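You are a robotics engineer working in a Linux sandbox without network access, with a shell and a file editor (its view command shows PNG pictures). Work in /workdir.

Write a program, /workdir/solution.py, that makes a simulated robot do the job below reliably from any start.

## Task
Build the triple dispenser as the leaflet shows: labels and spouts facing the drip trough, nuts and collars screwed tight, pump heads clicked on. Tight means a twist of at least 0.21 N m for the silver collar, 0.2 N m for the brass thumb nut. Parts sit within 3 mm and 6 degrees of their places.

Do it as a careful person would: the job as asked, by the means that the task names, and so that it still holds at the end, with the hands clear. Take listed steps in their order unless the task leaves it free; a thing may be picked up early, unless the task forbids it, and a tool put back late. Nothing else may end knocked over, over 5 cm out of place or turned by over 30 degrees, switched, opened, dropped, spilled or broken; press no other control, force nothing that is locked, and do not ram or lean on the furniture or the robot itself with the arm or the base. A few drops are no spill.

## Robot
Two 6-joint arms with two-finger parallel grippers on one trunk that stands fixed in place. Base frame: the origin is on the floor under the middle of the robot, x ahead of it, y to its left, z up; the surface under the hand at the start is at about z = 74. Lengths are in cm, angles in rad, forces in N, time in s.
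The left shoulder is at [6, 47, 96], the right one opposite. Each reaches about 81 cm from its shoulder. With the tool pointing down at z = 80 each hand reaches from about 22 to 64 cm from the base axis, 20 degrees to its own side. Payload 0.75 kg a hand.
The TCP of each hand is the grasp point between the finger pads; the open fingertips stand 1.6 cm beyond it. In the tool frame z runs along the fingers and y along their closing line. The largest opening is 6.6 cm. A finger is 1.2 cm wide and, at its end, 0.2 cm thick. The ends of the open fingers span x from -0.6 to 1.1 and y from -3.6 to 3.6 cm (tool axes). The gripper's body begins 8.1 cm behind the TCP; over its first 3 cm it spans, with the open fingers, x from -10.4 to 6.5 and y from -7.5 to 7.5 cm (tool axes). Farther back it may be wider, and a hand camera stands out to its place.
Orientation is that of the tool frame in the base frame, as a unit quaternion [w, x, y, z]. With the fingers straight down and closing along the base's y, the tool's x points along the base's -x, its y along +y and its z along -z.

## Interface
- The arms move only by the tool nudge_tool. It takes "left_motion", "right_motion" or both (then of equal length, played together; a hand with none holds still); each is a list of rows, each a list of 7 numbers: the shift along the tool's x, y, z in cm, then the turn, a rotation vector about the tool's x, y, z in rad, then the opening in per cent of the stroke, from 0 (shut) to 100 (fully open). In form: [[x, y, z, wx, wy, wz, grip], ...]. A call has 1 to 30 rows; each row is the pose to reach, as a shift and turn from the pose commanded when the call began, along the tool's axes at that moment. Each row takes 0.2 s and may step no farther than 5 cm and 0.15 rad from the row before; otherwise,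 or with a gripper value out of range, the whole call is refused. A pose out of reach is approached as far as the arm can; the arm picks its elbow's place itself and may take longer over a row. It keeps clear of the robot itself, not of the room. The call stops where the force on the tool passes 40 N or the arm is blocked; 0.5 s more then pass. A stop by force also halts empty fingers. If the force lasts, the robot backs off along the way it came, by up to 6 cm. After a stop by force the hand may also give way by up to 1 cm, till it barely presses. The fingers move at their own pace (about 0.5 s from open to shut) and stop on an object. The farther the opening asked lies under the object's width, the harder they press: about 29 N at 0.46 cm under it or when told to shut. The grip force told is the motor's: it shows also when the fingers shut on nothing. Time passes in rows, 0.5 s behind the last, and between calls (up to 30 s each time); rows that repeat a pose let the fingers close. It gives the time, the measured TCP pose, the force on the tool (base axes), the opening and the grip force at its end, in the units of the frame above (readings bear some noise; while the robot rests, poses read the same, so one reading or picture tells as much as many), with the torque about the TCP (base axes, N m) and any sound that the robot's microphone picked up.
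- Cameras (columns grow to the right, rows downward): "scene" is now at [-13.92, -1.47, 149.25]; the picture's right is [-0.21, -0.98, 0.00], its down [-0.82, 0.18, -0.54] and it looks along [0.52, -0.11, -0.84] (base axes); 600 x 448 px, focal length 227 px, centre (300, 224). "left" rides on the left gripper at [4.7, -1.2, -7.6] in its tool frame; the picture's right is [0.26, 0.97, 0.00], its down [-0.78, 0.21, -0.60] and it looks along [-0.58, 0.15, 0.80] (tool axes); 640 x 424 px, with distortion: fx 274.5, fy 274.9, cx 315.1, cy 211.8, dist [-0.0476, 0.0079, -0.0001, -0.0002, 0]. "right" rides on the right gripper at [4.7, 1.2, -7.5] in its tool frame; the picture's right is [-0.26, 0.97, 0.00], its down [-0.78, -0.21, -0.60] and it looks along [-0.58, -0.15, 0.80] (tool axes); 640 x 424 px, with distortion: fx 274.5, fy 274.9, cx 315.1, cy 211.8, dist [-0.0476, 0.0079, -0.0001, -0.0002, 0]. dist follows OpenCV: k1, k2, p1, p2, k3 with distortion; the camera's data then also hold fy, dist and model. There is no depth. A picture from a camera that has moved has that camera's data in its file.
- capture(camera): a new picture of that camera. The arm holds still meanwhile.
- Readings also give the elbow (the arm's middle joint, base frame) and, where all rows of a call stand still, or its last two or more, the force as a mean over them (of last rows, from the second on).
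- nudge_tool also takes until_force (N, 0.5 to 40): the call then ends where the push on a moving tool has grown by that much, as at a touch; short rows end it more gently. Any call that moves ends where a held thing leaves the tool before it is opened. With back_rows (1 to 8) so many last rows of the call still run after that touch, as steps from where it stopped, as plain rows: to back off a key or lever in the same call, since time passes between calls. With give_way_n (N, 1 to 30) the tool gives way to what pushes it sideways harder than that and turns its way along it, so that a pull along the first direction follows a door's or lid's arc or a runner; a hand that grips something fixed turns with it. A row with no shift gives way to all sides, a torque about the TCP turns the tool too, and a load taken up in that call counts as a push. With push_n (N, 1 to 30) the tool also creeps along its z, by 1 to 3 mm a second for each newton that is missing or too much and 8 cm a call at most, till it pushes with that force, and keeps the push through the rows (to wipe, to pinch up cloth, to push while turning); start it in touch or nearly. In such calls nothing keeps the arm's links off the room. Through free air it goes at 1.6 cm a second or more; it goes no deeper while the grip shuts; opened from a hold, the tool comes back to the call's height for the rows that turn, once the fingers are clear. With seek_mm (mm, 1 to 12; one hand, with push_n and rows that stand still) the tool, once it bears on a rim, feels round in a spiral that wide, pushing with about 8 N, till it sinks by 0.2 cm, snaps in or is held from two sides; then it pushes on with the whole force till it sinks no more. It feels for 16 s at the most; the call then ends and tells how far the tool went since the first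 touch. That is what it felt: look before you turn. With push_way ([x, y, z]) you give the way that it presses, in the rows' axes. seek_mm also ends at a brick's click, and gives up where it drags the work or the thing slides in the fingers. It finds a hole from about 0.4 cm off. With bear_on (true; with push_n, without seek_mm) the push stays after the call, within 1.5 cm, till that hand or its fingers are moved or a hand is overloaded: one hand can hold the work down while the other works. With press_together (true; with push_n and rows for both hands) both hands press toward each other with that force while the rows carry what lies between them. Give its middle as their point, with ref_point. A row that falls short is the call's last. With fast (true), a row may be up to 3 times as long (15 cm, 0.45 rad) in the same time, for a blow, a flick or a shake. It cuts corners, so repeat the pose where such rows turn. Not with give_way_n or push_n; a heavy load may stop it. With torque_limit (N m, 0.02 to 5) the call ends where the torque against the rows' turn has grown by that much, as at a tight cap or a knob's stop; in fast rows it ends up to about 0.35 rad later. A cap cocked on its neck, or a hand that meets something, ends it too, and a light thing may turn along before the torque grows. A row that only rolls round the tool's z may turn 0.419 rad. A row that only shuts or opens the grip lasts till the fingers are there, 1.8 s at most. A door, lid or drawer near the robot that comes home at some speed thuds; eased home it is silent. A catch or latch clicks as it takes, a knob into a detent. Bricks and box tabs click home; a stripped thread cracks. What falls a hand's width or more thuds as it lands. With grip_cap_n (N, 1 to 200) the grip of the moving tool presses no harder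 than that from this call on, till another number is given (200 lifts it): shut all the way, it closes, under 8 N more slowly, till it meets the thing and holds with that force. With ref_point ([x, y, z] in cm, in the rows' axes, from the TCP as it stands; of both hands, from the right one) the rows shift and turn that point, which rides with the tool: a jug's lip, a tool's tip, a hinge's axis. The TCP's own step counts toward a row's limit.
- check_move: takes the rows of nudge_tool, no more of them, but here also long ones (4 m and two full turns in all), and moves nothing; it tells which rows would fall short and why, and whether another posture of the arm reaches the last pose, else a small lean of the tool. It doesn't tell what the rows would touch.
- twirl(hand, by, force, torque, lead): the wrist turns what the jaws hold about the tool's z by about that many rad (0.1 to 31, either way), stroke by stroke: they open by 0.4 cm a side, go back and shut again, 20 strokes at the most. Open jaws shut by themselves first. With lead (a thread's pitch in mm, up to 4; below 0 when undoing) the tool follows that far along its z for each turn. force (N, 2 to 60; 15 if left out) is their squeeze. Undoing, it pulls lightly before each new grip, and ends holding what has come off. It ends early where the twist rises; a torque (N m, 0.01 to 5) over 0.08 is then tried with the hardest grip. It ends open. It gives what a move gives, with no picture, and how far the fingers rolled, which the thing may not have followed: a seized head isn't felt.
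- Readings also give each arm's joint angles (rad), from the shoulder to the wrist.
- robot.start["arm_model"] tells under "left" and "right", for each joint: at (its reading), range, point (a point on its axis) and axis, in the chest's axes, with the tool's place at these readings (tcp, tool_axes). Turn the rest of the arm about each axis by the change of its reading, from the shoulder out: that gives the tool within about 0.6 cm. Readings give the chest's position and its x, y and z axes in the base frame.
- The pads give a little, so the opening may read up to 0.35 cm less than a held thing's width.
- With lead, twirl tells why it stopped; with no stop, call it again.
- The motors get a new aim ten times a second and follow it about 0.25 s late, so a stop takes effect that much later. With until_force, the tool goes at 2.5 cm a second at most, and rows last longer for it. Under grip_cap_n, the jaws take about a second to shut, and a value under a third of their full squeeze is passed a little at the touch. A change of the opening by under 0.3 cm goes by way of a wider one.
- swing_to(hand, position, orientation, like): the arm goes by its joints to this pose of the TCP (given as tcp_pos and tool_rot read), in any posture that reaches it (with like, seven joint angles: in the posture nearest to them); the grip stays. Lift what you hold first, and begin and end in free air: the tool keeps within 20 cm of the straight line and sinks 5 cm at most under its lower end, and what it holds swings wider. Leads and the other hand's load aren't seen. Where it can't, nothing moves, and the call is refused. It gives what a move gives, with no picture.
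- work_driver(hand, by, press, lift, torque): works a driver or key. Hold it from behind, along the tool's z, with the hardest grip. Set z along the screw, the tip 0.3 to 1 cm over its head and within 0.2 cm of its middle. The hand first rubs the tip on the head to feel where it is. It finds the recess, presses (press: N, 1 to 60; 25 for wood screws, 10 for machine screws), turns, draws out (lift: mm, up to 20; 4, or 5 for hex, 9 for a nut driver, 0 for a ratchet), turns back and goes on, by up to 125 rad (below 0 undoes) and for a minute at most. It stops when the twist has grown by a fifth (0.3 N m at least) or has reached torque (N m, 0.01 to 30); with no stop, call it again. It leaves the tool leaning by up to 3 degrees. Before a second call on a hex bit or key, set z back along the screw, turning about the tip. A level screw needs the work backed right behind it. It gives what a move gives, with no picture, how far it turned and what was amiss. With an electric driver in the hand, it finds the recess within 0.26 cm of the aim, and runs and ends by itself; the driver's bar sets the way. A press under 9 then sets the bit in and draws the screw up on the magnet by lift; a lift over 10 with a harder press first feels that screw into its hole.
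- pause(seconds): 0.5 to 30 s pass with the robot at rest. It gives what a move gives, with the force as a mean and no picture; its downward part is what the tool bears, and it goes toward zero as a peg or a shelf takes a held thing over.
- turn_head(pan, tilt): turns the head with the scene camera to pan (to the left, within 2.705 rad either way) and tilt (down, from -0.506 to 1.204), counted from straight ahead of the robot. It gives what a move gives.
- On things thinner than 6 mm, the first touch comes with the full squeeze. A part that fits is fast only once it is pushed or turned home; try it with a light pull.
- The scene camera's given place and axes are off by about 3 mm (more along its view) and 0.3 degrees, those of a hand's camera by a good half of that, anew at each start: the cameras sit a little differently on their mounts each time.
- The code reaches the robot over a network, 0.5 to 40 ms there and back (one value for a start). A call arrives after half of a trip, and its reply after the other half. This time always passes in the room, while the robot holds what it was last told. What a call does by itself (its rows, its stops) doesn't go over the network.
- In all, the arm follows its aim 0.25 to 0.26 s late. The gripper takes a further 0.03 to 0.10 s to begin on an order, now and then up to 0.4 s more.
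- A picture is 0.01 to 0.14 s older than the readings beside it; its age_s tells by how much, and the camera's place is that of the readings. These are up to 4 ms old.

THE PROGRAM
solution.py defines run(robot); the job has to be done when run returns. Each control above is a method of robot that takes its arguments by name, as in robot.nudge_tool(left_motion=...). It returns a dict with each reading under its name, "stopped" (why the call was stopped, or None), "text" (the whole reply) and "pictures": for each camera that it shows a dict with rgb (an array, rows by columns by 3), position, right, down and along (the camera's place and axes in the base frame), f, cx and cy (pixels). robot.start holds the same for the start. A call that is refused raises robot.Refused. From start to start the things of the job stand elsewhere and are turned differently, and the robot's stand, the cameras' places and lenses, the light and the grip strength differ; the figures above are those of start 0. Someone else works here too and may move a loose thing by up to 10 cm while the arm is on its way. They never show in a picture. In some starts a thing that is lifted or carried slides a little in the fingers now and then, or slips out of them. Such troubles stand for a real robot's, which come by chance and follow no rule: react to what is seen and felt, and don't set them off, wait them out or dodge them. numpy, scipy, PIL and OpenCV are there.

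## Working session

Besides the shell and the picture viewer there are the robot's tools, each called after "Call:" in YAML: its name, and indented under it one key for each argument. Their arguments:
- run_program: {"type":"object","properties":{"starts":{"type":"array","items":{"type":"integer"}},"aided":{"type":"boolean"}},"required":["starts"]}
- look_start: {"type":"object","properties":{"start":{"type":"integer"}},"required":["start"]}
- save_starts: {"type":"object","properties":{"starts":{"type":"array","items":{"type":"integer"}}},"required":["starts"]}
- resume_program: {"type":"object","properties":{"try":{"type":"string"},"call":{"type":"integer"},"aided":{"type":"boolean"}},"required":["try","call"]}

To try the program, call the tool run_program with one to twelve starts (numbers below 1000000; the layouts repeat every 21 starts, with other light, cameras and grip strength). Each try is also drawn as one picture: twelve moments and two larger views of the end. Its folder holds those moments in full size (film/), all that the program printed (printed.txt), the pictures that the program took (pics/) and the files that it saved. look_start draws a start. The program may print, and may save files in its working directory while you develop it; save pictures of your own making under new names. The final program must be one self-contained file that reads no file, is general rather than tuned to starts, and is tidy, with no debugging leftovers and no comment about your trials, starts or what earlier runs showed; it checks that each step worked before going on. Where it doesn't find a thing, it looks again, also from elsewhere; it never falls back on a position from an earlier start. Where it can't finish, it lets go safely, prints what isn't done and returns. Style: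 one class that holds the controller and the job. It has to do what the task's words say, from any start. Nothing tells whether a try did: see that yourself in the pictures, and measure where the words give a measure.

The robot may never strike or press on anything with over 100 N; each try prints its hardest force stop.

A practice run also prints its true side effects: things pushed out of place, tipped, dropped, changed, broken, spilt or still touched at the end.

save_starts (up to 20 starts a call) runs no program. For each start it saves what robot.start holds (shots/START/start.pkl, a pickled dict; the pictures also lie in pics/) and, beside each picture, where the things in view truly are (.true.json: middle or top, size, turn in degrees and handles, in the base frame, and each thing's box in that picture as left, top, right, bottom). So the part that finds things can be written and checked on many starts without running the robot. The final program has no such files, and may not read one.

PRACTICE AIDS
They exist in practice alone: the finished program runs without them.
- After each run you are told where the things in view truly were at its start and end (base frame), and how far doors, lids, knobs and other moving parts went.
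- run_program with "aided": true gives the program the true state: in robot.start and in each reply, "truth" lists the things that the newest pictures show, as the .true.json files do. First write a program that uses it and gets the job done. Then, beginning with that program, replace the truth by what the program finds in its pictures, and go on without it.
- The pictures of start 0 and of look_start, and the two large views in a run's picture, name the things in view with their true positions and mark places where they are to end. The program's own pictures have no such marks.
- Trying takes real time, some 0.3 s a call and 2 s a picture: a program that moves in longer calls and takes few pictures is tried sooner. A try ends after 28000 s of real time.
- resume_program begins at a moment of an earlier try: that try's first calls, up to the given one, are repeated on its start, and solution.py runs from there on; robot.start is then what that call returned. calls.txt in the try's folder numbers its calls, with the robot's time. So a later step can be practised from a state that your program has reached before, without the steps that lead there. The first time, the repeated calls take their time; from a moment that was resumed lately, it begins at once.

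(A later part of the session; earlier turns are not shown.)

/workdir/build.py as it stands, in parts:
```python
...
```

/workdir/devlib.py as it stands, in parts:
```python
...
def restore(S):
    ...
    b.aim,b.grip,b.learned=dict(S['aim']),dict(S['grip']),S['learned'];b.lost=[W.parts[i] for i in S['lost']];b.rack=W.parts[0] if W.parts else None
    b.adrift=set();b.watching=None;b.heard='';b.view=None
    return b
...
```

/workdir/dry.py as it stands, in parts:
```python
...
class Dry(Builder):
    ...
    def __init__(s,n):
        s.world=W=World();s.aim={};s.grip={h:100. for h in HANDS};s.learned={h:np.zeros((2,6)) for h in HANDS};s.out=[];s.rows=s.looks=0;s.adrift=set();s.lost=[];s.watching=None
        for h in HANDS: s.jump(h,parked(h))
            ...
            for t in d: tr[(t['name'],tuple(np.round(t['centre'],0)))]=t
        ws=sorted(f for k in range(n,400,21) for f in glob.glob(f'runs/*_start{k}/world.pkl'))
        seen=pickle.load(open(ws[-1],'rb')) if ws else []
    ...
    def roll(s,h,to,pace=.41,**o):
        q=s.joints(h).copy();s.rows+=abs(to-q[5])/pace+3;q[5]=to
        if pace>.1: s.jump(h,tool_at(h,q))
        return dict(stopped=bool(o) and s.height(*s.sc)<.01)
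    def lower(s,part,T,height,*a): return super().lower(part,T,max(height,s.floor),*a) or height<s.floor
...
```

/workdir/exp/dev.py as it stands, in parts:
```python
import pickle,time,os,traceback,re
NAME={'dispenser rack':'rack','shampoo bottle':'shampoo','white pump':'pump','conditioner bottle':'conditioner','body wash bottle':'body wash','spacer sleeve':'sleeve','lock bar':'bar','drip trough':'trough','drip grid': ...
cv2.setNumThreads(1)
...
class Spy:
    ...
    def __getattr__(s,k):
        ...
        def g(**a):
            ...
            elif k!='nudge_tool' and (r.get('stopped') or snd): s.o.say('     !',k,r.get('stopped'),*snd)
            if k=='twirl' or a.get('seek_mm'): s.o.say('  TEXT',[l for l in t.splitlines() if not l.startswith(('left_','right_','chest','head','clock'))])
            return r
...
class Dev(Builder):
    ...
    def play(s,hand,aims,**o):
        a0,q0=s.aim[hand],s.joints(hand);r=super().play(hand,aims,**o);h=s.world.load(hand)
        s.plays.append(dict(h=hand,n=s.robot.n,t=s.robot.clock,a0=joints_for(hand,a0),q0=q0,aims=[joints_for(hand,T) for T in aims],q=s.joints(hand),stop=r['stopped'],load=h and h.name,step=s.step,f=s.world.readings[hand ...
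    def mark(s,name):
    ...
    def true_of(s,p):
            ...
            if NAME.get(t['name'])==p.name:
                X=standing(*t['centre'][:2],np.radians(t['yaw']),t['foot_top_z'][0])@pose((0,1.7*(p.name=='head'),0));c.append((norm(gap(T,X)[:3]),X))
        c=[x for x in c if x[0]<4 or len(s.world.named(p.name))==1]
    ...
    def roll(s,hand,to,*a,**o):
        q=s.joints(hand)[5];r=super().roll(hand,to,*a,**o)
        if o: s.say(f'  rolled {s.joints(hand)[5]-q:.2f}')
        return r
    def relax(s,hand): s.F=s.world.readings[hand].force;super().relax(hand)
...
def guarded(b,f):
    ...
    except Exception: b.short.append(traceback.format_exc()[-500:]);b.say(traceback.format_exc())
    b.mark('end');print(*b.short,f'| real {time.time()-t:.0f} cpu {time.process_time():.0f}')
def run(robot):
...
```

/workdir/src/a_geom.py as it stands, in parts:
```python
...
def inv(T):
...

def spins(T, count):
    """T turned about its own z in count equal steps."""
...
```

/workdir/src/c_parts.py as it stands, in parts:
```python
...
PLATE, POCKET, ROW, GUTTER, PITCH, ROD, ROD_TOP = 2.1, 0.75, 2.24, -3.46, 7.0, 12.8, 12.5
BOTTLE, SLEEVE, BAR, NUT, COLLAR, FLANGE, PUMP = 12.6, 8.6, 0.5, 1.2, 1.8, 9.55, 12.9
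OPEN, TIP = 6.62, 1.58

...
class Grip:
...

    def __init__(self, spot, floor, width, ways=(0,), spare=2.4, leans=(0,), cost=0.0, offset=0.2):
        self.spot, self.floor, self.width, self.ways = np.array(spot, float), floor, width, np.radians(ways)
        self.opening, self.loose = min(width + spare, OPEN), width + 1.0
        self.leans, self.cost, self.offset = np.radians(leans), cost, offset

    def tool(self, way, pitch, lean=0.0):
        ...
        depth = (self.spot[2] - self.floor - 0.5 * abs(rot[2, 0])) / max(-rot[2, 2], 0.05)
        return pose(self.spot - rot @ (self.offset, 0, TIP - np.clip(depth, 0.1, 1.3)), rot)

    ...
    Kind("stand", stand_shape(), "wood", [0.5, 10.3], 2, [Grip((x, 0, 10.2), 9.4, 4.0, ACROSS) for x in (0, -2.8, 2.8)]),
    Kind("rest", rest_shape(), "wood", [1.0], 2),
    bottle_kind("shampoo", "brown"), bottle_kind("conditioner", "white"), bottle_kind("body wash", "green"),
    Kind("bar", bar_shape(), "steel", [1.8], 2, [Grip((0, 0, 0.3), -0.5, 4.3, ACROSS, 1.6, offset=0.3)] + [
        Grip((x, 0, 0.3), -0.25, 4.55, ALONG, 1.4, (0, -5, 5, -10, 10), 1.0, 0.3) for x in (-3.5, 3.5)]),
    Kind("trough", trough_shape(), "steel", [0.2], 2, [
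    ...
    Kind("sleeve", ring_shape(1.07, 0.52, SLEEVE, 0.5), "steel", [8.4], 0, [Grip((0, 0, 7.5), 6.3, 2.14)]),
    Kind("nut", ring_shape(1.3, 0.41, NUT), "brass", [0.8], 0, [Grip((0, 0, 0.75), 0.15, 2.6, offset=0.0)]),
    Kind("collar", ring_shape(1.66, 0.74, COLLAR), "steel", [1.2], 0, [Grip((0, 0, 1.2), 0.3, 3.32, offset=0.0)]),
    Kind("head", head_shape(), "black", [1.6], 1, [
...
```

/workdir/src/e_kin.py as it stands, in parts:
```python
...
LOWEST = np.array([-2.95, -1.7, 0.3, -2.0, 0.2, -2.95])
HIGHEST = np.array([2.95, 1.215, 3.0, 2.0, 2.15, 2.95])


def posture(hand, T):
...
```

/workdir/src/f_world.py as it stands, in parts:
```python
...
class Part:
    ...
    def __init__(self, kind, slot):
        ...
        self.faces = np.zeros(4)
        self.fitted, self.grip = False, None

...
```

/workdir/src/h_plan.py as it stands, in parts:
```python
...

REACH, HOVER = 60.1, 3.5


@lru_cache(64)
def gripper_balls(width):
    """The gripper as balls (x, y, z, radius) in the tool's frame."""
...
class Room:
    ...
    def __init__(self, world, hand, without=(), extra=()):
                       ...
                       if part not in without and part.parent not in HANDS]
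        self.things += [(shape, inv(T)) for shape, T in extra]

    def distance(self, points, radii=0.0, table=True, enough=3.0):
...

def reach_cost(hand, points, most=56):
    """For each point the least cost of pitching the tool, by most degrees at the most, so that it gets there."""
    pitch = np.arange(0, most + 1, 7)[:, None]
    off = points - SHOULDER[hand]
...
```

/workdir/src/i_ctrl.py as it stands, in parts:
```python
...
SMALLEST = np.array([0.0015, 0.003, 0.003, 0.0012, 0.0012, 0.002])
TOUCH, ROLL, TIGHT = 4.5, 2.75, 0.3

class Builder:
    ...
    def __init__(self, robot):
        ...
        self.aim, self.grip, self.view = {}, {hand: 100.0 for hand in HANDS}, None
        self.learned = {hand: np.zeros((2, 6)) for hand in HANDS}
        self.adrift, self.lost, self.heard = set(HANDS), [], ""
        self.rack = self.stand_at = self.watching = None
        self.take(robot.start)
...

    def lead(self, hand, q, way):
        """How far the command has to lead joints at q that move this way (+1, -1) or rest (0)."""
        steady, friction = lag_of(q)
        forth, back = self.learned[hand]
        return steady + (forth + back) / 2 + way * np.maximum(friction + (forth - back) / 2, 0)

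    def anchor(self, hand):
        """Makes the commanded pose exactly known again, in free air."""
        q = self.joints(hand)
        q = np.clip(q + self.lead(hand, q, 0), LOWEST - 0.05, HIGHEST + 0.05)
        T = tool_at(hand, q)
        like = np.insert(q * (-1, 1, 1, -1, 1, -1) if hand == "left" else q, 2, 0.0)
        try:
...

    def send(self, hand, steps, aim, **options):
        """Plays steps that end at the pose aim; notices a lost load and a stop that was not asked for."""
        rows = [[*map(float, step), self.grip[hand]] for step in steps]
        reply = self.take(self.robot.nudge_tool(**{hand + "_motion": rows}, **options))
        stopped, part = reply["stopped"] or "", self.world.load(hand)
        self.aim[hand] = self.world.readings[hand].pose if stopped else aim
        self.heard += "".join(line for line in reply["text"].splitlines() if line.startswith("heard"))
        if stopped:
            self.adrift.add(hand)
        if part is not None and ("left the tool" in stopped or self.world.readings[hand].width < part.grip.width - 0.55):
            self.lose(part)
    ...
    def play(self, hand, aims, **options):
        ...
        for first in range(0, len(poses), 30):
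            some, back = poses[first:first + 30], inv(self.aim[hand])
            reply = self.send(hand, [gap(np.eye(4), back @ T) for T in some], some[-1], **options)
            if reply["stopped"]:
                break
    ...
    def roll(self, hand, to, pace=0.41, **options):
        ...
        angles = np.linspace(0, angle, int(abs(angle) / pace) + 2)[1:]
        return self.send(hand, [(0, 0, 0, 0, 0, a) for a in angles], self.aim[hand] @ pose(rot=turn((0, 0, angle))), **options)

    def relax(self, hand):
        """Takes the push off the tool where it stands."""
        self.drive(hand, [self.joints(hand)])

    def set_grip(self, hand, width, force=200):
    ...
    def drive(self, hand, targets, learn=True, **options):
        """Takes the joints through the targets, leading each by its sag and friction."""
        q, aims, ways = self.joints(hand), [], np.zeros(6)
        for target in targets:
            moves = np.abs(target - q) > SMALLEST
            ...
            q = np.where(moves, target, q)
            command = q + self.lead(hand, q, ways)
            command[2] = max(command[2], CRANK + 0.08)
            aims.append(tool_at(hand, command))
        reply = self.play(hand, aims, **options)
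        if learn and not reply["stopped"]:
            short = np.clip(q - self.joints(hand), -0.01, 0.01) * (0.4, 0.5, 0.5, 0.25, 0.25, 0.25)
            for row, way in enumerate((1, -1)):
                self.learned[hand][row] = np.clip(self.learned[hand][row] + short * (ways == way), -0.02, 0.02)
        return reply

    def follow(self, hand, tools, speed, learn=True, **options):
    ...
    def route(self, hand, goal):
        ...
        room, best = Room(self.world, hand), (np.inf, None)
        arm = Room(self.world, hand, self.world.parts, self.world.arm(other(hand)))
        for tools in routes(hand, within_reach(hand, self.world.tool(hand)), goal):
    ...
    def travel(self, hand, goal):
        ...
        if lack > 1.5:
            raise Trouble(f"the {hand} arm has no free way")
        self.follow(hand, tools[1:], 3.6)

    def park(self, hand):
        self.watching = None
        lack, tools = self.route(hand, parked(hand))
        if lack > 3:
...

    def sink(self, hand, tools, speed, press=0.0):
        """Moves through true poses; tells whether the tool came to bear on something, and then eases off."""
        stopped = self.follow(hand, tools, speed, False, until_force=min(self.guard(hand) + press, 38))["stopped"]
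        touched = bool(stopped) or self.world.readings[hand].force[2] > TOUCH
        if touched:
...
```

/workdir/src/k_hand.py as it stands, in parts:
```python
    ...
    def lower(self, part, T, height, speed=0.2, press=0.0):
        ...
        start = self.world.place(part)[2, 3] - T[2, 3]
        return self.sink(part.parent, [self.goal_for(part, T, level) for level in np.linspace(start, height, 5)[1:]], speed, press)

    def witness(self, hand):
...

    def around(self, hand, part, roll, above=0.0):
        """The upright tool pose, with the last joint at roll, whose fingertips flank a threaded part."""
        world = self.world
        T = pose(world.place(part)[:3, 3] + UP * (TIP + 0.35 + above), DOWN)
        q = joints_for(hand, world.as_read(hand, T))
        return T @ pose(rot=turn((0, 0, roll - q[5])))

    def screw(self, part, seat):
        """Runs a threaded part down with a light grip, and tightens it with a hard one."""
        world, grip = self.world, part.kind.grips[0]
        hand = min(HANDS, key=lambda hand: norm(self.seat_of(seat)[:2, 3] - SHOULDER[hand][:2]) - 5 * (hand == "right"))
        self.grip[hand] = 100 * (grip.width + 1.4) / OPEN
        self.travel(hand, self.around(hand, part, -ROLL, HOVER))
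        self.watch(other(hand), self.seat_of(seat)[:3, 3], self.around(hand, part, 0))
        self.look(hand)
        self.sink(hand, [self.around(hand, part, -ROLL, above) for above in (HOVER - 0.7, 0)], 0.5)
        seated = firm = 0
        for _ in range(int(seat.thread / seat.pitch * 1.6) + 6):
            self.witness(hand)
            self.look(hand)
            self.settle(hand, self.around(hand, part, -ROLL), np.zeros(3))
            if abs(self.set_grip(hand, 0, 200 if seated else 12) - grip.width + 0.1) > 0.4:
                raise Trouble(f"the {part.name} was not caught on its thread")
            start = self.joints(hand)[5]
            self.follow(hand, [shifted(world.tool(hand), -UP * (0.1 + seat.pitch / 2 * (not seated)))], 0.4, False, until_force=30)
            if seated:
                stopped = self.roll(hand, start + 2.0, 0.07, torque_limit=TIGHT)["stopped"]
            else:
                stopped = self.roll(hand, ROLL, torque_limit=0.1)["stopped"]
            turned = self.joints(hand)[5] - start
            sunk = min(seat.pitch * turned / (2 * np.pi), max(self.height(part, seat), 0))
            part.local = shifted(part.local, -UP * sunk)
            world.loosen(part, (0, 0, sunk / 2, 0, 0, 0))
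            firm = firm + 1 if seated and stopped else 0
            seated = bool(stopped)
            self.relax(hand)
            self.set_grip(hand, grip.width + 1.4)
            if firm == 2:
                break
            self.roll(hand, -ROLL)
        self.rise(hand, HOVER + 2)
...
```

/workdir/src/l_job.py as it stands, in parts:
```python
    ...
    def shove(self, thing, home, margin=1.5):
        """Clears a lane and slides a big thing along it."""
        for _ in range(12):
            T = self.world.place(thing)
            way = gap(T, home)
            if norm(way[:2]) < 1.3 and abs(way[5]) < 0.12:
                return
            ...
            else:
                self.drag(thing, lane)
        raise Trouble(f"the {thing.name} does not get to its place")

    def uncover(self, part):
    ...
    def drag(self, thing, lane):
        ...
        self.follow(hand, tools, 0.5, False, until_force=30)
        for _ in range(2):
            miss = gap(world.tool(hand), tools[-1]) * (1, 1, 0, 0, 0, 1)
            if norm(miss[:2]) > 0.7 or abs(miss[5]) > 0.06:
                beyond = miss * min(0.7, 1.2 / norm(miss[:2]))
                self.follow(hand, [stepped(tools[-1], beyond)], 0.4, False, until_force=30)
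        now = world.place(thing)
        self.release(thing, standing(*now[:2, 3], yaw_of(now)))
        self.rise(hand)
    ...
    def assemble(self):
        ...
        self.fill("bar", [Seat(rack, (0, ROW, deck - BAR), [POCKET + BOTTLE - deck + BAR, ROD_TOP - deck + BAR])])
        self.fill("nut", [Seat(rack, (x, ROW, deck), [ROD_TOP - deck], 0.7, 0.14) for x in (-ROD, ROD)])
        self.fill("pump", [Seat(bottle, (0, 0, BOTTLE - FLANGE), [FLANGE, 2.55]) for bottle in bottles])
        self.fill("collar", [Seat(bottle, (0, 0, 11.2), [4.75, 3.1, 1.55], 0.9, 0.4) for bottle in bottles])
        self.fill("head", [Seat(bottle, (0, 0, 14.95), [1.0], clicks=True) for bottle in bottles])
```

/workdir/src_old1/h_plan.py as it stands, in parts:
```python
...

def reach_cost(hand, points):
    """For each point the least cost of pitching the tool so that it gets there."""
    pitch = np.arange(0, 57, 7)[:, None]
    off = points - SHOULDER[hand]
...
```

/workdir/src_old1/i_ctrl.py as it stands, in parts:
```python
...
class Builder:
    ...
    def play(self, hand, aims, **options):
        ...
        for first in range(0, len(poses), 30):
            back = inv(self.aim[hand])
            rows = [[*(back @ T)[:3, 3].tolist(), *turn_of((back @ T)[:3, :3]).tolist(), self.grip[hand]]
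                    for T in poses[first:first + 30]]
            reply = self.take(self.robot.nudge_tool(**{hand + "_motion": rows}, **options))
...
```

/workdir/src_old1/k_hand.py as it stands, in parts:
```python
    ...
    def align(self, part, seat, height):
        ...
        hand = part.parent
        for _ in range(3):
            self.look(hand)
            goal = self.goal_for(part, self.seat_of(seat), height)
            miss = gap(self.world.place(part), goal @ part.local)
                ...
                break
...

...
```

```bash
cd /workdir; cat > e1.py <<'EOF'
from sub import sub
sub('c_parts.py','BOTTLE, SLEEVE, BAR, NUT, COLLAR, FLANGE, PUMP = 12.6, 8.6, 0.5, 1.2, 1.8, 9.55, 12.9','BOTTLE, SLEEVE, BAR, NUT, COLLAR, FLANGE, PUMP = 12.6, 8.6, 0.5, 1.3, 1.8, 9.55, 12.9',
'leans=(0,), cost=0.0, offset=0.2):','leans=(0,), cost=0.0, offset=0.28):',
'ACROSS, 1.6, offset=0.3)]','ACROSS, 1.6)]','(0, -5, 5, -10, 10), 1.0, 0.3)','(0, -5, 5, -10, 10), 1.0)',
'[Grip((0, 0, 0.75), 0.15, 2.6, offset=0.0)]','[Grip((0, 0, 0.8), 0.2, 2.6)]','[Grip((0, 0, 1.2), 0.3, 3.32, offset=0.0)]','[Grip((0, 0, 1.2), 0.3, 3.32)]')
sub('c_parts.py','''ways=(0,), spare=2.4, leans=(0,), cost=0.0, offset=0.28):''','''ways=(0,), spare=2.4, leans=(0,), cost=0.0):''',
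'''        self.leans, self.cost, self.offset = np.radians(leans), cost, offset''','''        self.leans, self.cost = np.radians(leans), cost''',
'rot @ (self.offset, 0, TIP','rot @ (PAD, 0, TIP','OPEN, TIP = 6.62, 1.58','OPEN, TIP, PAD = 6.62, 1.58, 0.28')
sub('h_plan.py','''REACH, HOVER = 60.1, 3.5
''','''REACH, HOVER = 60.1, 3.5
BODY = Shape().filler(-30, 19.3, -60, 60, 60, 83.6)
for _x, _y, _ in SHOULDER.values():
    BODY.round(_x, _y, 11.5, 80, 89).round(_x, _y, 7, 89, 102)
''','''        self.things += [(shape, inv(T)) for shape, T in extra]
''','''        self.things += [(shape, inv(T)) for shape, T in extra] + [(BODY, np.eye(4))] * (hand is not None)
''','''def reach_cost(hand, points, most=56):
    """For each point the least cost of pitching the tool, by most degrees at the most, so that it gets there."""
    pitch = np.arange(0, most + 1, 7)[:, None]''','''def reach_cost(hand, points):
    """For each point the least cost of pitching the tool so that it gets there."""
    pitch = np.arange(0, 57, 7)[:, None]''')
sub('i_ctrl.py','''        self.learned = {hand: np.zeros((2, 6)) for hand in HANDS}
''','''        self.learned = {hand: np.zeros((2, 6)) for hand in HANDS}
        self.ways = {hand: np.zeros(6) for hand in HANDS}
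''','''        q = self.joints(hand)
        q = np.clip(q + self.lead(hand, q, 0), LOWEST - 0.05, HIGHEST + 0.05)
        T = tool_at(hand, q)
''','''        self.ways[hand] = np.zeros(6)
        q = self.command(hand, self.joints(hand), 0)
        T = tool_at(hand, q)
''','''    def lead(self, hand, q, way):
        """How far the command has to lead joints at q that move this way (+1, -1) or rest (0)."""
        steady, friction = lag_of(q)
        forth, back = self.learned[hand]
        return steady + (forth + back) / 2 + way * np.maximum(friction + (forth - back) / 2, 0)
''','''    def command(self, hand, q, way):
        """The command that brings to q joints that move this way (+1, -1) or rest (0)."""
        steady, friction = lag_of(q)
        forth, back = self.learned[hand]
        return np.clip(q + steady + (forth + back) / 2 + way * np.maximum(friction + (forth - back) / 2, 0), *STOPS)
''','''    def send(self, hand, steps, aim, **options):
        """Plays steps that end at the pose aim; notices a lost load and a stop that was not asked for."""
        rows = [[*map(float, step), self.grip[hand]] for step in steps]
        reply = self.take(self.robot.nudge_tool(**{hand + "_motion": rows}, **options))
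        stopped, part = reply["stopped"] or "", self.world.load(hand)
        self.aim[hand] = self.world.readings[hand].pose if stopped else aim
        self.heard += "".join(line for line in reply["text"].splitlines() if line.startswith("heard"))
        if stopped:
            self.adrift.add(hand)
''','''    def send(self, hand, steps, **options):
        """Plays steps from the commanded pose; notices a lost load and a stop that was not asked for."""
        rows = [[*map(float, step), self.grip[hand]] for step in steps]
        aims = [self.aim[hand] @ pose(step[:3], turn(step[3:])) for step in [np.zeros(6)] + list(steps)]
        reply = self.take(self.robot.nudge_tool(**{hand + "_motion": rows}, **options))
        stopped, part, q = reply["stopped"] or "", self.world.load(hand), self.joints(hand)
        self.heard += "".join(line for line in reply["text"].splitlines() if line.startswith("heard"))
        self.aim[hand] = aims[-1]
        if stopped:
            self.adrift.add(hand)
            self.ways[hand] = np.zeros(6)
            self.aim[hand] = nearest_on(aims, tool_at(hand, q)) if "row's line" in stopped else tool_at(hand, q + lag_of(q)[0])
''','''            some, back = poses[first:first + 30], inv(self.aim[hand])
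            reply = self.send(hand, [gap(np.eye(4), back @ T) for T in some], some[-1], **options)
''','''            back = inv(self.aim[hand])
            reply = self.send(hand, [gap(np.eye(4), back @ T) for T in poses[first:first + 30]], **options)
''','''        return self.send(hand, [(0, 0, 0, 0, 0, a) for a in angles], self.aim[hand] @ pose(rot=turn((0, 0, angle))), **options)
''','''        return self.send(hand, np.outer(angles, np.eye(6)[5]), **options)["stopped"] or ""
''','''        self.drive(hand, [self.joints(hand)])
''','''        self.ways[hand] = np.zeros(6)
        self.drive(hand, [self.joints(hand)], False, until_force=38)
''','''        q, aims, ways = self.joints(hand), [], np.zeros(6)
''','''        q, aims, ways = self.joints(hand), [], np.sign(self.ways[hand]) / 2
''','''            command = q + self.lead(hand, q, ways)
            command[2] = max(command[2], CRANK + 0.08)
            aims.append(tool_at(hand, command))
        reply = self.play(hand, aims, **options)
        if learn and not reply["stopped"]:
            short = np.clip(q - self.joints(hand), -0.01, 0.01) * (0.4, 0.5, 0.5, 0.25, 0.25, 0.25)
            for row, way in enumerate((1, -1)):
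                self.learned[hand][row] = np.clip(self.learned[hand][row] + short * (ways == way), -0.02, 0.02)
        return reply
''','''            aims.append(tool_at(hand, self.command(hand, q, ways)))
        self.ways[hand] = ways
        reply = self.play(hand, aims, **options)
        if learn and not reply["stopped"] and self.world.readings[hand].force[2] < TOUCH:
            short = q - self.joints(hand)
            if np.abs(short).max() > 0.025:
                self.adrift.add(hand)
            else:
                short = np.clip(short, -0.01, 0.01) * (0.4, 0.5, 0.5, 0.25, 0.25, 0.25)
                self.learned[hand] = np.clip(self.learned[hand] + short * [ways == 1, ways == -1], -0.015, 0.015)
        return reply
''','''            raise Trouble(f"the {hand} arm has no free way")
        self.follow(hand, tools[1:], 3.6)
''','''            raise Trouble(f"the {hand} arm has no free way")
        self.follow(hand, tools[1:], 3.6)
        if hand in self.adrift:
            self.anchor(hand)
            self.follow(hand, [goal], 1.0)
''','''    def sink(self, hand, tools, speed, press=0.0):
        """Moves through true poses; tells whether the tool came to bear on something, and then eases off."""
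        stopped = self.follow(hand, tools, speed, False, until_force=min(self.guard(hand) + press, 38))["stopped"]
''','''    def sink(self, hand, tools, speed, press=0.0, learn=True):
        """Moves through true poses; tells whether the tool came to bear on something, and then eases off."""
        stopped = self.follow(hand, tools, speed, learn, until_force=min(self.guard(hand) + press, 38))["stopped"]
''','''        for _ in range(2):
            miss = gap(self.world.tool(hand), goal)
            if abs(miss[2]) < 0.2 and norm(miss[3:5]) < 0.025 and norm(miss[:2]) < 0.4:
                break
            if self.sink(hand, [goal], 0.4):
                break
        self.trim(hand, goal, point, within)''','''        for _ in range(3):
            miss = gap(self.world.tool(hand), goal)
            if abs(miss[2]) < 0.2 and norm(miss[3:5]) < 0.025 and norm(miss[:2]) < 0.4:
                break
            if hand in self.adrift:
                self.anchor(hand)
            if self.sink(hand, [goal], 0.4) and self.world.readings[hand].force[2] > 2:
                break
        self.trim(hand, goal, point, within)''')
sub('e_kin.py','''HIGHEST = np.array([2.95, 1.215, 3.0, 2.0, 2.15, 2.95])
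''','''HIGHEST = np.array([2.95, 1.215, 3.0, 2.0, 2.15, 2.95])
STOPS = (-3.0, -1.75, CRANK + 0.08, -2.05, 0.1, -3.1), (3.0, 1.22, 3.05, 2.05, 2.2, 3.1)
''')
sub('a_geom.py','''def spins(T, count):''','''def nearest_on(path, T):
    """The pose on a path of poses that lies nearest to T."""
    between = [stepped(A, gap(A, B) * share) for A, B in zip(path, path[1:]) for share in np.linspace(0, 1, 6)]
    return min(between, key=lambda B: norm(gap(B, T) * (1, 1, 1, 3, 3, 3)))


def spins(T, count):''')
sub('k_hand.py','speed, press)\n','speed, press, False)\n')
s=open('src/k_hand.py').read()
s=s[:s.index('    def around(self')]+'''    def around(self, hand, part, roll, above=0.0):
        """The upright tool pose, with the last joint at roll, whose pads flank a threaded part."""
        T = pose(self.world.place(part)[:3, 3] + UP * (TIP + 0.3 + above), DOWN)
        q = joints_for(hand, self.world.as_read(hand, T))
        return T @ pose(rot=turn((0, 0, roll - q[5]))) @ pose((-0.1, 0, 0))

    def stroke(self, hand, part, seat, by, force, pace, limit):
        """Grips a threaded part, turns it and lets go; tells whether the twist reached the limit."""
        world, grip = self.world, part.kind.grips[0]
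        if abs(self.joints(hand)[5] + by) > ROLL + 0.1:
            self.roll(hand, -np.sign(by) * ROLL)
        self.look(hand)
        goal = self.around(hand, part, self.joints(hand)[5])
        self.settle(hand, goal, np.zeros(3))
        if world.tool(hand)[2, 3] - goal[2, 3] > 0.4:
            raise Trouble(f"the fingers do not get around the {part.name}")
        if abs(self.set_grip(hand, 0, force) - grip.width + 0.1) > 0.4:
            raise Trouble(f"the {part.name} was not caught on its thread")
        if part.turned < 5 and by > 0:
            self.follow(hand, [shifted(world.tool(hand), -UP * (0.1 + seat.pitch / 2))], 0.4, False, until_force=30)
        start = self.joints(hand)[5]
        stopped = self.roll(hand, start + by, pace, torque_limit=limit)
        turned = self.joints(hand)[5] - start
        sunk = min(seat.pitch * turned / (2 * np.pi), max(self.height(part, seat), 0))
        part.turned, part.local = part.turned + turned, shifted(part.local, -UP * sunk)
        world.loosen(part, (0, 0, sunk / 3, 0, 0, 0))
        self.set_grip(hand, grip.width + 1.5)
        if hand in self.adrift:
            self.anchor(hand)
        self.trim(hand, self.around(hand, part, self.joints(hand)[5]), np.zeros(3), 0.35)
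        return "torque" in stopped

    def screw(self, part, seat):
        """Runs a threaded part down, fast at first, and tightens it with the hardest grip."""
        hand = min(HANDS, key=lambda hand: norm(self.seat_of(seat)[:2, 3] - SHOULDER[hand][:2]) - 5 * (hand == "right"))
        self.grip[hand] = 100 * (part.kind.grips[0].width + 1.5) / OPEN
        self.travel(hand, self.around(hand, part, -ROLL, HOVER))
        self.watch(other(hand), self.seat_of(seat)[:3, 3], self.around(hand, part, 0))
        self.witness(hand)
        self.look(hand)
        self.sink(hand, [self.around(hand, part, -ROLL, above) for above in (HOVER - 0.7, 0)], 0.5)
        travel, tight = 2 * np.pi * seat.thread / seat.pitch, False
        for _ in range(int(travel / ROLL / 2) + 7):
            if part.turned < travel - 8.5:
                binds = self.stroke(hand, part, seat, 2 * ROLL, 200 if part.turned > 5 else 15, 0.41, 0.18)
            else:
                binds = self.stroke(hand, part, seat, 2 * ROLL, 200, 0.19, 0.18)
            if binds or part.turned > travel + 2:
                tight = any(self.stroke(hand, part, seat, 0.7, 200, 0.05, limit) for limit in TIGHT)
                if tight:
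                    break
        self.rise(hand, HOVER + 2)
        self.witness(hand)
        self.look(hand)
        if not tight or self.height(part, seat) > 0.35:
            raise Trouble(f"the {part.name} does not get tight")
'''
open('src/k_hand.py','w').write(s)
sub('i_ctrl.py','TOUCH, ROLL, TIGHT = 4.5, 2.75, 0.3','TOUCH, ROLL, TIGHT = 4.5, 2.75, (0.27, 0.22)')
sub('f_world.py','self.fitted, self.grip = False, None','self.fitted, self.grip, self.turned = False, None, 0.0')
sub('l_job.py','[ROD_TOP - deck], 0.7, 0.14)','[ROD_TOP - deck], 0.82, 0.125)','[4.75, 3.1, 1.55], 0.9, 0.4)','[4.75, 3.1, 1.55], 0.85, 0.4)',
'''        for _ in range(12):
            T = self.world.place(thing)
            way = gap(T, home)
            if norm(way[:2]) < 1.3 and abs(way[5]) < 0.12:''','''        drags = 0
        for _ in range(14):
            T = self.world.place(thing)
            way = gap(T, home)
            if norm(way[:2]) < 1.3 + 0.4 * drags and abs(way[5]) < 0.12 + 0.03 * drags:''','''                self.drag(thing, lane)
''','''                self.drag(thing, lane)
                drags += 1
''')
EOF
python3 e1.py; python3 - <<'EOF'
import json,pickle
S=pickle.load(open('/workdir/shots/0/start.pkl','rb'))
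for j in S['arm_model']['right']['joints'] if 'joints' in S['arm_model']['right'] else S['arm_model']['right'].items(): print(j if not isinstance(j,dict) else (j.get('range'),))
EOF
```

```text
('at', [0.54611, -0.19234, 0.0, 1.85005, 0.0, 1.49749, 0.54297])
('range', [[-3.05433, 3.05433], [-1.81514, 1.22173], [0.0, 0.0], [0.03491, 3.10669], [-3.05433, 3.05433], [-1.8326, 2.19911], [-3.05433, 3.05433]])
('point', [[6.0, -47.0, -4.8], [6.0, -47.0, 0.0], [6.0, -47.0, 0.0], [6.1, -46.94, 30.59], [23.12, -36.59, 28.85], [31.64, -31.42, 27.98], [31.51, -31.49, 17.51]])
('axis', [[0.0, 0.0, 1.0], [-0.5194, 0.8546, 0.0], [0.0, 0.0, 0.0], [-0.5194, 0.8546, 0.0], [0.8513, 0.5174, -0.0869], [-0.5194, 0.8546, 0.0001], [-0.0117, -0.007, -0.9999]])
('slides', [False, False, False, False, False, False, False])
('tcp', [31.41, -31.56, 8.01])
('tool_axes', [[-0.9999, -0.0022, 0.0109], [-0.0023, 1.0, -0.007], [-0.0109, -0.007, -0.9999]])
```

```bash
cd /workdir; python3 - <<'EOF'
from sub import sub
sub('e_kin.py','(-3.0, -1.75, CRANK + 0.08, -2.05, 0.1, -3.1), (3.0, 1.22, 3.05, 2.05, 2.2, 3.1)','(-3.05, -1.8, CRANK + 0.08, -3.05, 0.05, -3.05), (3.05, 1.22, 3.1, 3.05, 2.19, 3.05)')
sub('c_parts.py','''Kind("rest", rest_shape(), "wood", [1.0], 2),''','''Kind("rest", rest_shape(), "wood", [1.0], 2, [
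        Grip((x, y, 0.8), 0.25, 1.4, ALONG, 2.0, (0, -8, 8)) for x in (-9.1, 9.1) for y in (-2.6, 2.6)]),''')
s=open('exp/dev.py').read()
s=s.replace("""            if k=='twirl' or a.get('seek_mm')""","""            for l in t.splitlines():
                key=re.sub(r'[\\d.-]+','',l)[:40]
                if not l.startswith(('left_','right_','chest','head','clock','stopped in','heard')) and key not in s.seen and k!='capture': s.seen.add(key);s.o.say('  NEW',k,l[:200])
            if k=='twirl' or a.get('seek_mm')""")
s=s.replace("""        q=s.joints(hand)[5];r=super().roll(hand,to,*a,**o)
        if o: s.say(f'  rolled {s.joints(hand)[5]-q:.2f}')
        return r""","""        q=s.joints(hand)[5];T=s.world.tool(hand);r=super().roll(hand,to,*a,**o)
        if o: s.say(f'  rolled {s.joints(hand)[5]-q:.2f} sum {s.thing.turned+s.joints(hand)[5]-q:.1f} in',f1(apply(inv(T),s.world.place(s.thing)[:3,3]),2),'>',f1(apply(inv(s.world.tool(hand)),s.world.place(s.thing)[:3,3]),2),'w',s.world.readings[hand].width)
        return r
    def anchor(s,hand): super().anchor(hand);s.anchors=getattr(s,'anchors',0)+1""")
s=s.replace("""s.plays.append(dict(h=hand,""","""s.plays.append(dict(adrift=hand in s.adrift,h=hand,""")
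s=s.replace("""| real {time.time()-t:.0f} cpu""","""| anchors {b.anchors} real {time.time()-t:.0f} cpu""")
open('exp/dev.py','w').write(s)
s=open('devlib.py').read()
s=s.replace("b.adrift=set();","b.adrift=set();b.ways={h:np.zeros(6) for h in HANDS};")
open('devlib.py','w').write(s)
s=open('dry.py').read()
s=s.replace("s.adrift=set();","s.adrift=set();s.ways={h:np.zeros(6) for h in HANDS};").replace("return dict(stopped=bool(o) and s.height(*s.sc)<.01)","return 'torque' if o and s.height(*s.sc)<.01 else ''").replace("if pace>.1: s.jump","if pace>.1 or 1: s.jump")
open('dry.py','w').write(s)
EOF
cat > exp/r5.py <<'EOF'
def steps(b):
    b.take_stock(b.survey());b.mark('stock');W=b.world;rack=b.rack
    pickle.dump([(p.name,W.place(p),p.faces) for p in W.parts]+[('table',W.table,0)],open('world.pkl','wb'))
    def t(f,*a):
        try: f(*a)
        except Trouble as e:
            b.say('FAIL',e);b.short.append('FAIL '+str(e))
            b.lost.clear()
            for h in HANDS:
                if W.load(h): p=W.load(h);b.release(p,W.place(p))
                elif b.grip[h]==0: b.set_grip(h,W.readings[h].width+1.2)
                b.rise(h)
    def tell(h):
        b.capture(h)
        for x in b.robot.truth or []:
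            if x['name']=='lock bar': b.say('  TRUE bar',x['centre'],x['yaw'],x['foot_top_z'],'F',f1(W.readings[h].force))
    b.stand_at=W.place(W.named('stand')[0]);deck=11.2
    bar,rest=W.named('bar')[0],W.named('rest')[0]
    def resttest():
        src=b.source(rest);hold=best_hold(holds_of(rest.kind),[src])[1]
        if hold is None: raise Trouble('no rest hold')
        h=hold.hand;chk=b.check;b.check=lambda hand,part:b.look(hand,bar)
        rel=inv(W.place(bar))@W.place(rest)
        def chk2(hand,part): b.look(hand,bar);W.put(rest,W.place(bar)@rel)
        b.check=chk2
        try: b.grasp(rest,hold,src,False)
        finally: b.check=chk
        tell(h);W.put(bar,W.place(bar),rest,SEATED)
        d=SHOULDER[h]-W.place(rest)[:3,3];d[2]=0;d*=4/norm(d);T0=W.tool(h)
        b.follow(h,[shifted(T0,d*k/4+.15*UP) for k in(1,2,3,4)],.4,False,until_force=30)
        b.say('  moved',f1(gap(T0,W.tool(h))[:3],2));tell(h);now=W.place(rest)
        b.release(rest,standing(*now[:2,3],yaw_of(now)));W.put(bar,W.place(bar));b.rise(h);tell(h);W.loosen(bar,(.5,.5,0,0,0,.1));b.check(h,bar);W.put(rest,W.place(bar)@rel)
    t(resttest)
    def bartest(x):
        kind=Kind('bar',bar.shape,'steel',[1.8],2,[Grip((k*x,0,.3),-.5,4.3,ACROSS,1.6,(0,-8,8)) for k in(-1,1)])
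        src=b.source(bar);hold=best_hold(holds_of(kind),[src])[1]
        if hold is None: raise Trouble(f'no hold at {x}')
        bar.kind.grips=list(bar.kind.grips)+[hold.grip];h=hold.hand
        b.grasp(bar,hold,src,False);tell(h);T0=W.tool(h);P=W.place(bar)
        b.rise(h,2.5);tell(h);b.robot.pause(seconds=3);tell(h)
        b.sink(h,[shifted(T0,UP*z) for z in(1,0)],.3,0,False);tell(h)
        b.release(bar,P);b.rise(h);tell(h);W.loosen(bar,(.5,.5,0,0,0,.1));b.check(h,bar)
    t(bartest,3.5);t(bartest,7);t(bartest,12)
    seats=[Seat(rack,(x,ROW,deck),[ROD_TOP-deck],.82,.125) for x in(-ROD,ROD)]
    seat=min(seats,key=lambda s:min(norm(b.seat_of(s)[:2,3]-SHOULDER[h][:2]) for h in HANDS))
    nut=min(W.named('nut'),key=lambda p:abs(W.place(p)[1,3]-b.seat_of(seat)[1,3]))
    t(b.persist,b.fit,nut,seat)
    def stairs():
        h=min(HANDS,key=lambda hand:norm(b.seat_of(seat)[:2,3]-SHOULDER[hand][:2])-5*(hand=='right'))
        b.travel(h,b.around(h,nut,-1,HOVER));b.look(h);b.sink(h,[b.around(h,nut,-1,a) for a in(2.8,0)],.5);b.look(h)
        for sign in(1,-1):
            b.settle(h,b.around(h,nut,b.joints(h)[5]),np.zeros(3));b.set_grip(h,0);q0=b.joints(h)[5];out=[]
            for k in range(24 if sign>0 else 14):
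                r=b.send(h,[np.eye(6)[5]*.02*sign],grip_cap_n=200);out.append(f"{b.joints(h)[5]-q0:.3f}/{(W.tool(h)[:3,2]@r[h+'_wrist_torque']):.2f}"+'L'*bool(r['stopped']))
            b.say('STAIRS',*out,'w',W.readings[h].width);b.set_grip(h,4.1);b.anchor(h);b.look(h)
        b.settle(h,b.around(h,nut,b.joints(h)[5]),np.zeros(3))
        b.take(b.robot.twirl(hand=h,by=2.0,force=20,torque=.25,lead=1.25));b.anchor(h);b.look(h);b.rise(h)
    t(stairs)
def run(robot):
    b=Dev(robot);guarded(b,lambda:steps(b))
EOF
python3 build.py exp/dev.py exp/r5.py; ls KEEP; (python3 dry.py 0 12 & python3 dry.py 2 6; wait) 2>&1 | cut -c1-700
```

```text
KEEP
2 grid:r0>[30,-38] trou:l0>[35,47] coll:r0>[45,-23] rack:l7 trou:l7 grid:r0 P body:l35 P cond:l21 sham:l7 P slee:l21>[45,-3] slee:r7 P slee:l0 bar:l28 P nut:l14 P>[45,2] nut:r21 P nut:l0 pump:r0 pump:r7 pump:r21 coll:r7 coll:r0 P coll:l0 P !!! the left arm has no free way | 910s looks 191 cpu 30
0 sham:l0>[45,15] grid:r7>[27,-38] trou:r0>[57,-58] nut:l0>[30,14] rack:r0 trou:r0 P grid:r0 body:l35 P cond:l35>[47,-5] cond:r7 P sham:l7 P slee:l21>[45,-3] slee:r7 P slee:l0 bar:r28>[40,-31] bar:r0 P nut:l21 P>[47,-3] nut:r7 P nut:l0 P pump:r0 pump:r0 pump:r7 coll:r0 coll:r0 P coll:r7 P head:r0 head:r0 head:r0 P | 1107s looks 242 cpu 35
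6 grid:r0>[32,-33] trou:l0>[45,22] rack:r14 trou:l7 P grid:r0 P body:l35 P cond:l21 sham:l21 P slee:l0>[25,12] slee:r14 P !!! the right arm has no free way | 225s looks 47 cpu 12
12 grid:r0>[27,-36] trou:r0>[37,-55] rack:l14 trou:r0 P grid:r0 sham:l0 P>[28,12] sham:r14 P cond:l21 P body:l7 P slee:l0>[28,12] slee:r14 P slee:l0 P bar:l21>[48,19] bar:l14 P nut:l0 P>[28,12] nut:l42 P nut:l7 pump:r0 pump:r0 pump:r7 coll:r0 coll:r14 P coll:r0 P head:r0 head:r0 P head:r0 P | 1131s looks 236 cpu 34
```

```bash
cd /workdir; cat > t42.py <<'EOF'
from dry import *
class D(Dry):
    def route(s,h,g):
        r=super().route(h,g)
        if r[0]>1.5:
            print('lack',h,r[0],f1(s.world.tool(h)[:3,3]),f1(g[:3,3]),f1(s.joints(h),2),f1(joints_for(h,g),2),'other',f1(s.world.tool(other(h))[:3,3]))
            if r[1]:
                p=s.world.load(h);ld=None if p is None else apply(p.local,p.shape.skin)
                print(f1(np.minimum(*Room(s.world,h).clearance(r[1],3,ld))),f1([T[2,3] for T in r[1]],0))
        return r
b=D(int(sys.argv[1]))
try: b.assemble()
except Trouble as e: print(e,b.out[-3:])
EOF
python3 t42.py 6 | cut -c1-600
```

```text
lack left 30.160000000000053 [45.2 22.1 80.8] [29.3 -7.1 80.6] [-0.61 0.56 1.65 0.13 0.88 -1.09] [-1.15 0.95 0.90 -0.05 1.18 0.44] other [31.8 -6.9 87.5]
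[3.0 3.0 3.0 3.0 3.0 3.0 3.0 3.0 3.0 3.0 3.0 3.0 3.0 3.0 3.0 3.0 3.0 3.0 3.0 3.0 3.0 3.0 3.0 3.0 3.0 3.0 3.0 3.0 3.0 3.0 3.0 3.0 3.0 3.0 3.0 3.0 3.0 3.0 3.0 3.0 3.0 3.0 3.0 3.0 3.0 3.0 3.0 3.0 3.0 3.0 3.0 3.0 3.0 3.0 3.0 3.0 3.0 3.0 3.0 3.0 3.0 3.0 3.0 3.0 3.0 3.0 3.0 3.0 2.7 1.2] [81 82 84 86 87 89 90 92 94 95 97 98 100 101 103 105 106 108 109 111 111 111 111 111 111 111 111 111 111 111 111 111 111 111 111 111 111 111 111 111 111 111 111 111 111 111 111 111 111 111 110 108 107 105 104 102 101 99 98 96 94 93 91 90 88 87 85 84 82 81]
lack right 42.92420720180429 [35.2 -30.6 81.3] [29.5 -3.3 82.3] [0.51 0.26 2.15 -0.00 0.74 0.77] [1.08 0.66 1.39 -0.00 1.09 0.55] other [29.3 -7.1 81.5]
[3.0 2.4 1.5 1.3 -0.1 -1.1 -0.0 0.1 0.5 -0.4 0.1 1.2 0.9 0.9 1.0 1.0 1.1 1.1 1.2] [81 81 81 81 82 82 82 82 82 82 82 82 82 82 82 82 82 82 82]
lack left 43.175903439789984 [63.8 24.0 89.8] [34.9 -13.8 89.6] [-0.33 0.65 1.26 -0.27 0.65 0.45] [-1.14 0.85 0.90 0.08 0.78 -0.13] other [29.5 -3.3 82.4]
[3.0 1.8 0.2 -1.3 -1.8 -2.2 -2.4 -1.4 -0.3 1.1 2.5 3.0 3.0 3.0 3.0 3.0 3.0 3.0 3.0 2.3 1.6 1.3 1.3 1.3 1.3 1.3 1.3 1.3] [90 90 90 90 90 90 90 90 90 90 90 90 90 90 90 90 90 90 90 90 90 90 90 90 90 90 90 90]
lack right 36.62410461405884 [21.8 -11.8 88.2] [25.0 12.2 85.5] [1.34 0.04 2.44 -1.72 0.38 2.13] [1.26 0.93 0.78 0.01 1.18 -0.06] other [25.1 11.8 85.5]
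[3.0 3.0 3.0 2.8 2.6 2.5 2.3 2.2 2.2 2.1 2.1 2.1 2.1 2.2 2.3 2.3 2.5 2.6 2.2 1.8 1.5 1.3] [88 88 88 87 87 87 87 87 87 86 86 86 86 86 86 86 86 86 86 86 86 86]
lack right 2.7870230649457834 [21.8 -11.8 88.2] [25.0 12.2 85.5] [1.34 0.04 2.44 -1.72 0.38 2.13] [1.26 0.93 0.78 0.01 1.18 -0.06] other [27.0 51.0 106.0]
[3.0 3.0 3.0 3.0 3.0 3.0 3.0 3.0 3.0 3.0 3.0 3.0 3.0 3.0 3.0 3.0 3.0 3.0 3.0 3.0 3.0 3.0 3.0 3.0 3.0 2.9 1.3] [88 90 91 93 94 94 93 93 93 92 92 92 91 91 91 90 90 90 90 90 89 89 89 89 89 87 86]
the right arm has no free way ['slee:l0>[25,12]', 'slee:r14', 'P']
```

```bash
cd /workdir; python3 - <<'EOF'
from sub import sub
sub('h_plan.py','''[(BODY, np.eye(4))] * (hand is not None)''','''[(BODY, np.eye(4))] * (hand is not None and BODY not in without)''',
'''BODY = Shape().filler(-30, 19.3, -60, 60, 60, 83.6)
for _x, _y, _ in SHOULDER.values():
    BODY.round(_x, _y, 11.5, 80, 89).round(_x, _y, 7, 89, 102)
''','''BODY = (Shape().filler(-30, 19.3, -60, 60, 60, 83.6)
        .round(6, 47, 11.5, 80, 89).round(6, 47, 7, 89, 102).round(6, -47, 11.5, 80, 89).round(6, -47, 7, 89, 102))
''')
sub('i_ctrl.py','Room(self.world, hand, self.world.parts, self.world.arm','Room(self.world, hand, self.world.parts + [BODY], self.world.arm')
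EOF
python3 build.py exp/dev.py exp/r5.py;  (python3 dry.py 0 & python3 dry.py 6; wait) 2>&1 | cut -c1-700
```

```text
6 grid:r0>[32,-33] trou:l0>[45,22] rack:r14 trou:l7 P grid:r0 P body:l35 P cond:l21 sham:l21 P slee:l0>[25,12] slee:r14 P slee:l0 P bar:r28>[48,-58] bar:r0 P nut:l0>[27,12] nut:l42 P P nut:l7 pump:r0 pump:r0 pump:r7 coll:r21 coll:r7 P !!! there is no way to move the collar | 917s looks 187 cpu 32
0 sham:l0>[45,15] grid:r7>[27,-38] trou:r0>[57,-58] nut:l0>[30,14] rack:r0 trou:r0 P grid:r0 body:l35 P cond:l35>[47,-5] cond:r7 P sham:l7 P slee:l21>[45,-3] slee:r7 P slee:l0 bar:r28>[40,-31] bar:r0 P nut:l21 P>[47,-3] nut:r7 P nut:l0 P pump:r0 pump:r0 pump:r7 coll:r0 coll:r0 P coll:r7 P head:r0 head:r0 head:r0 P | 1107s looks 242 cpu 36
```

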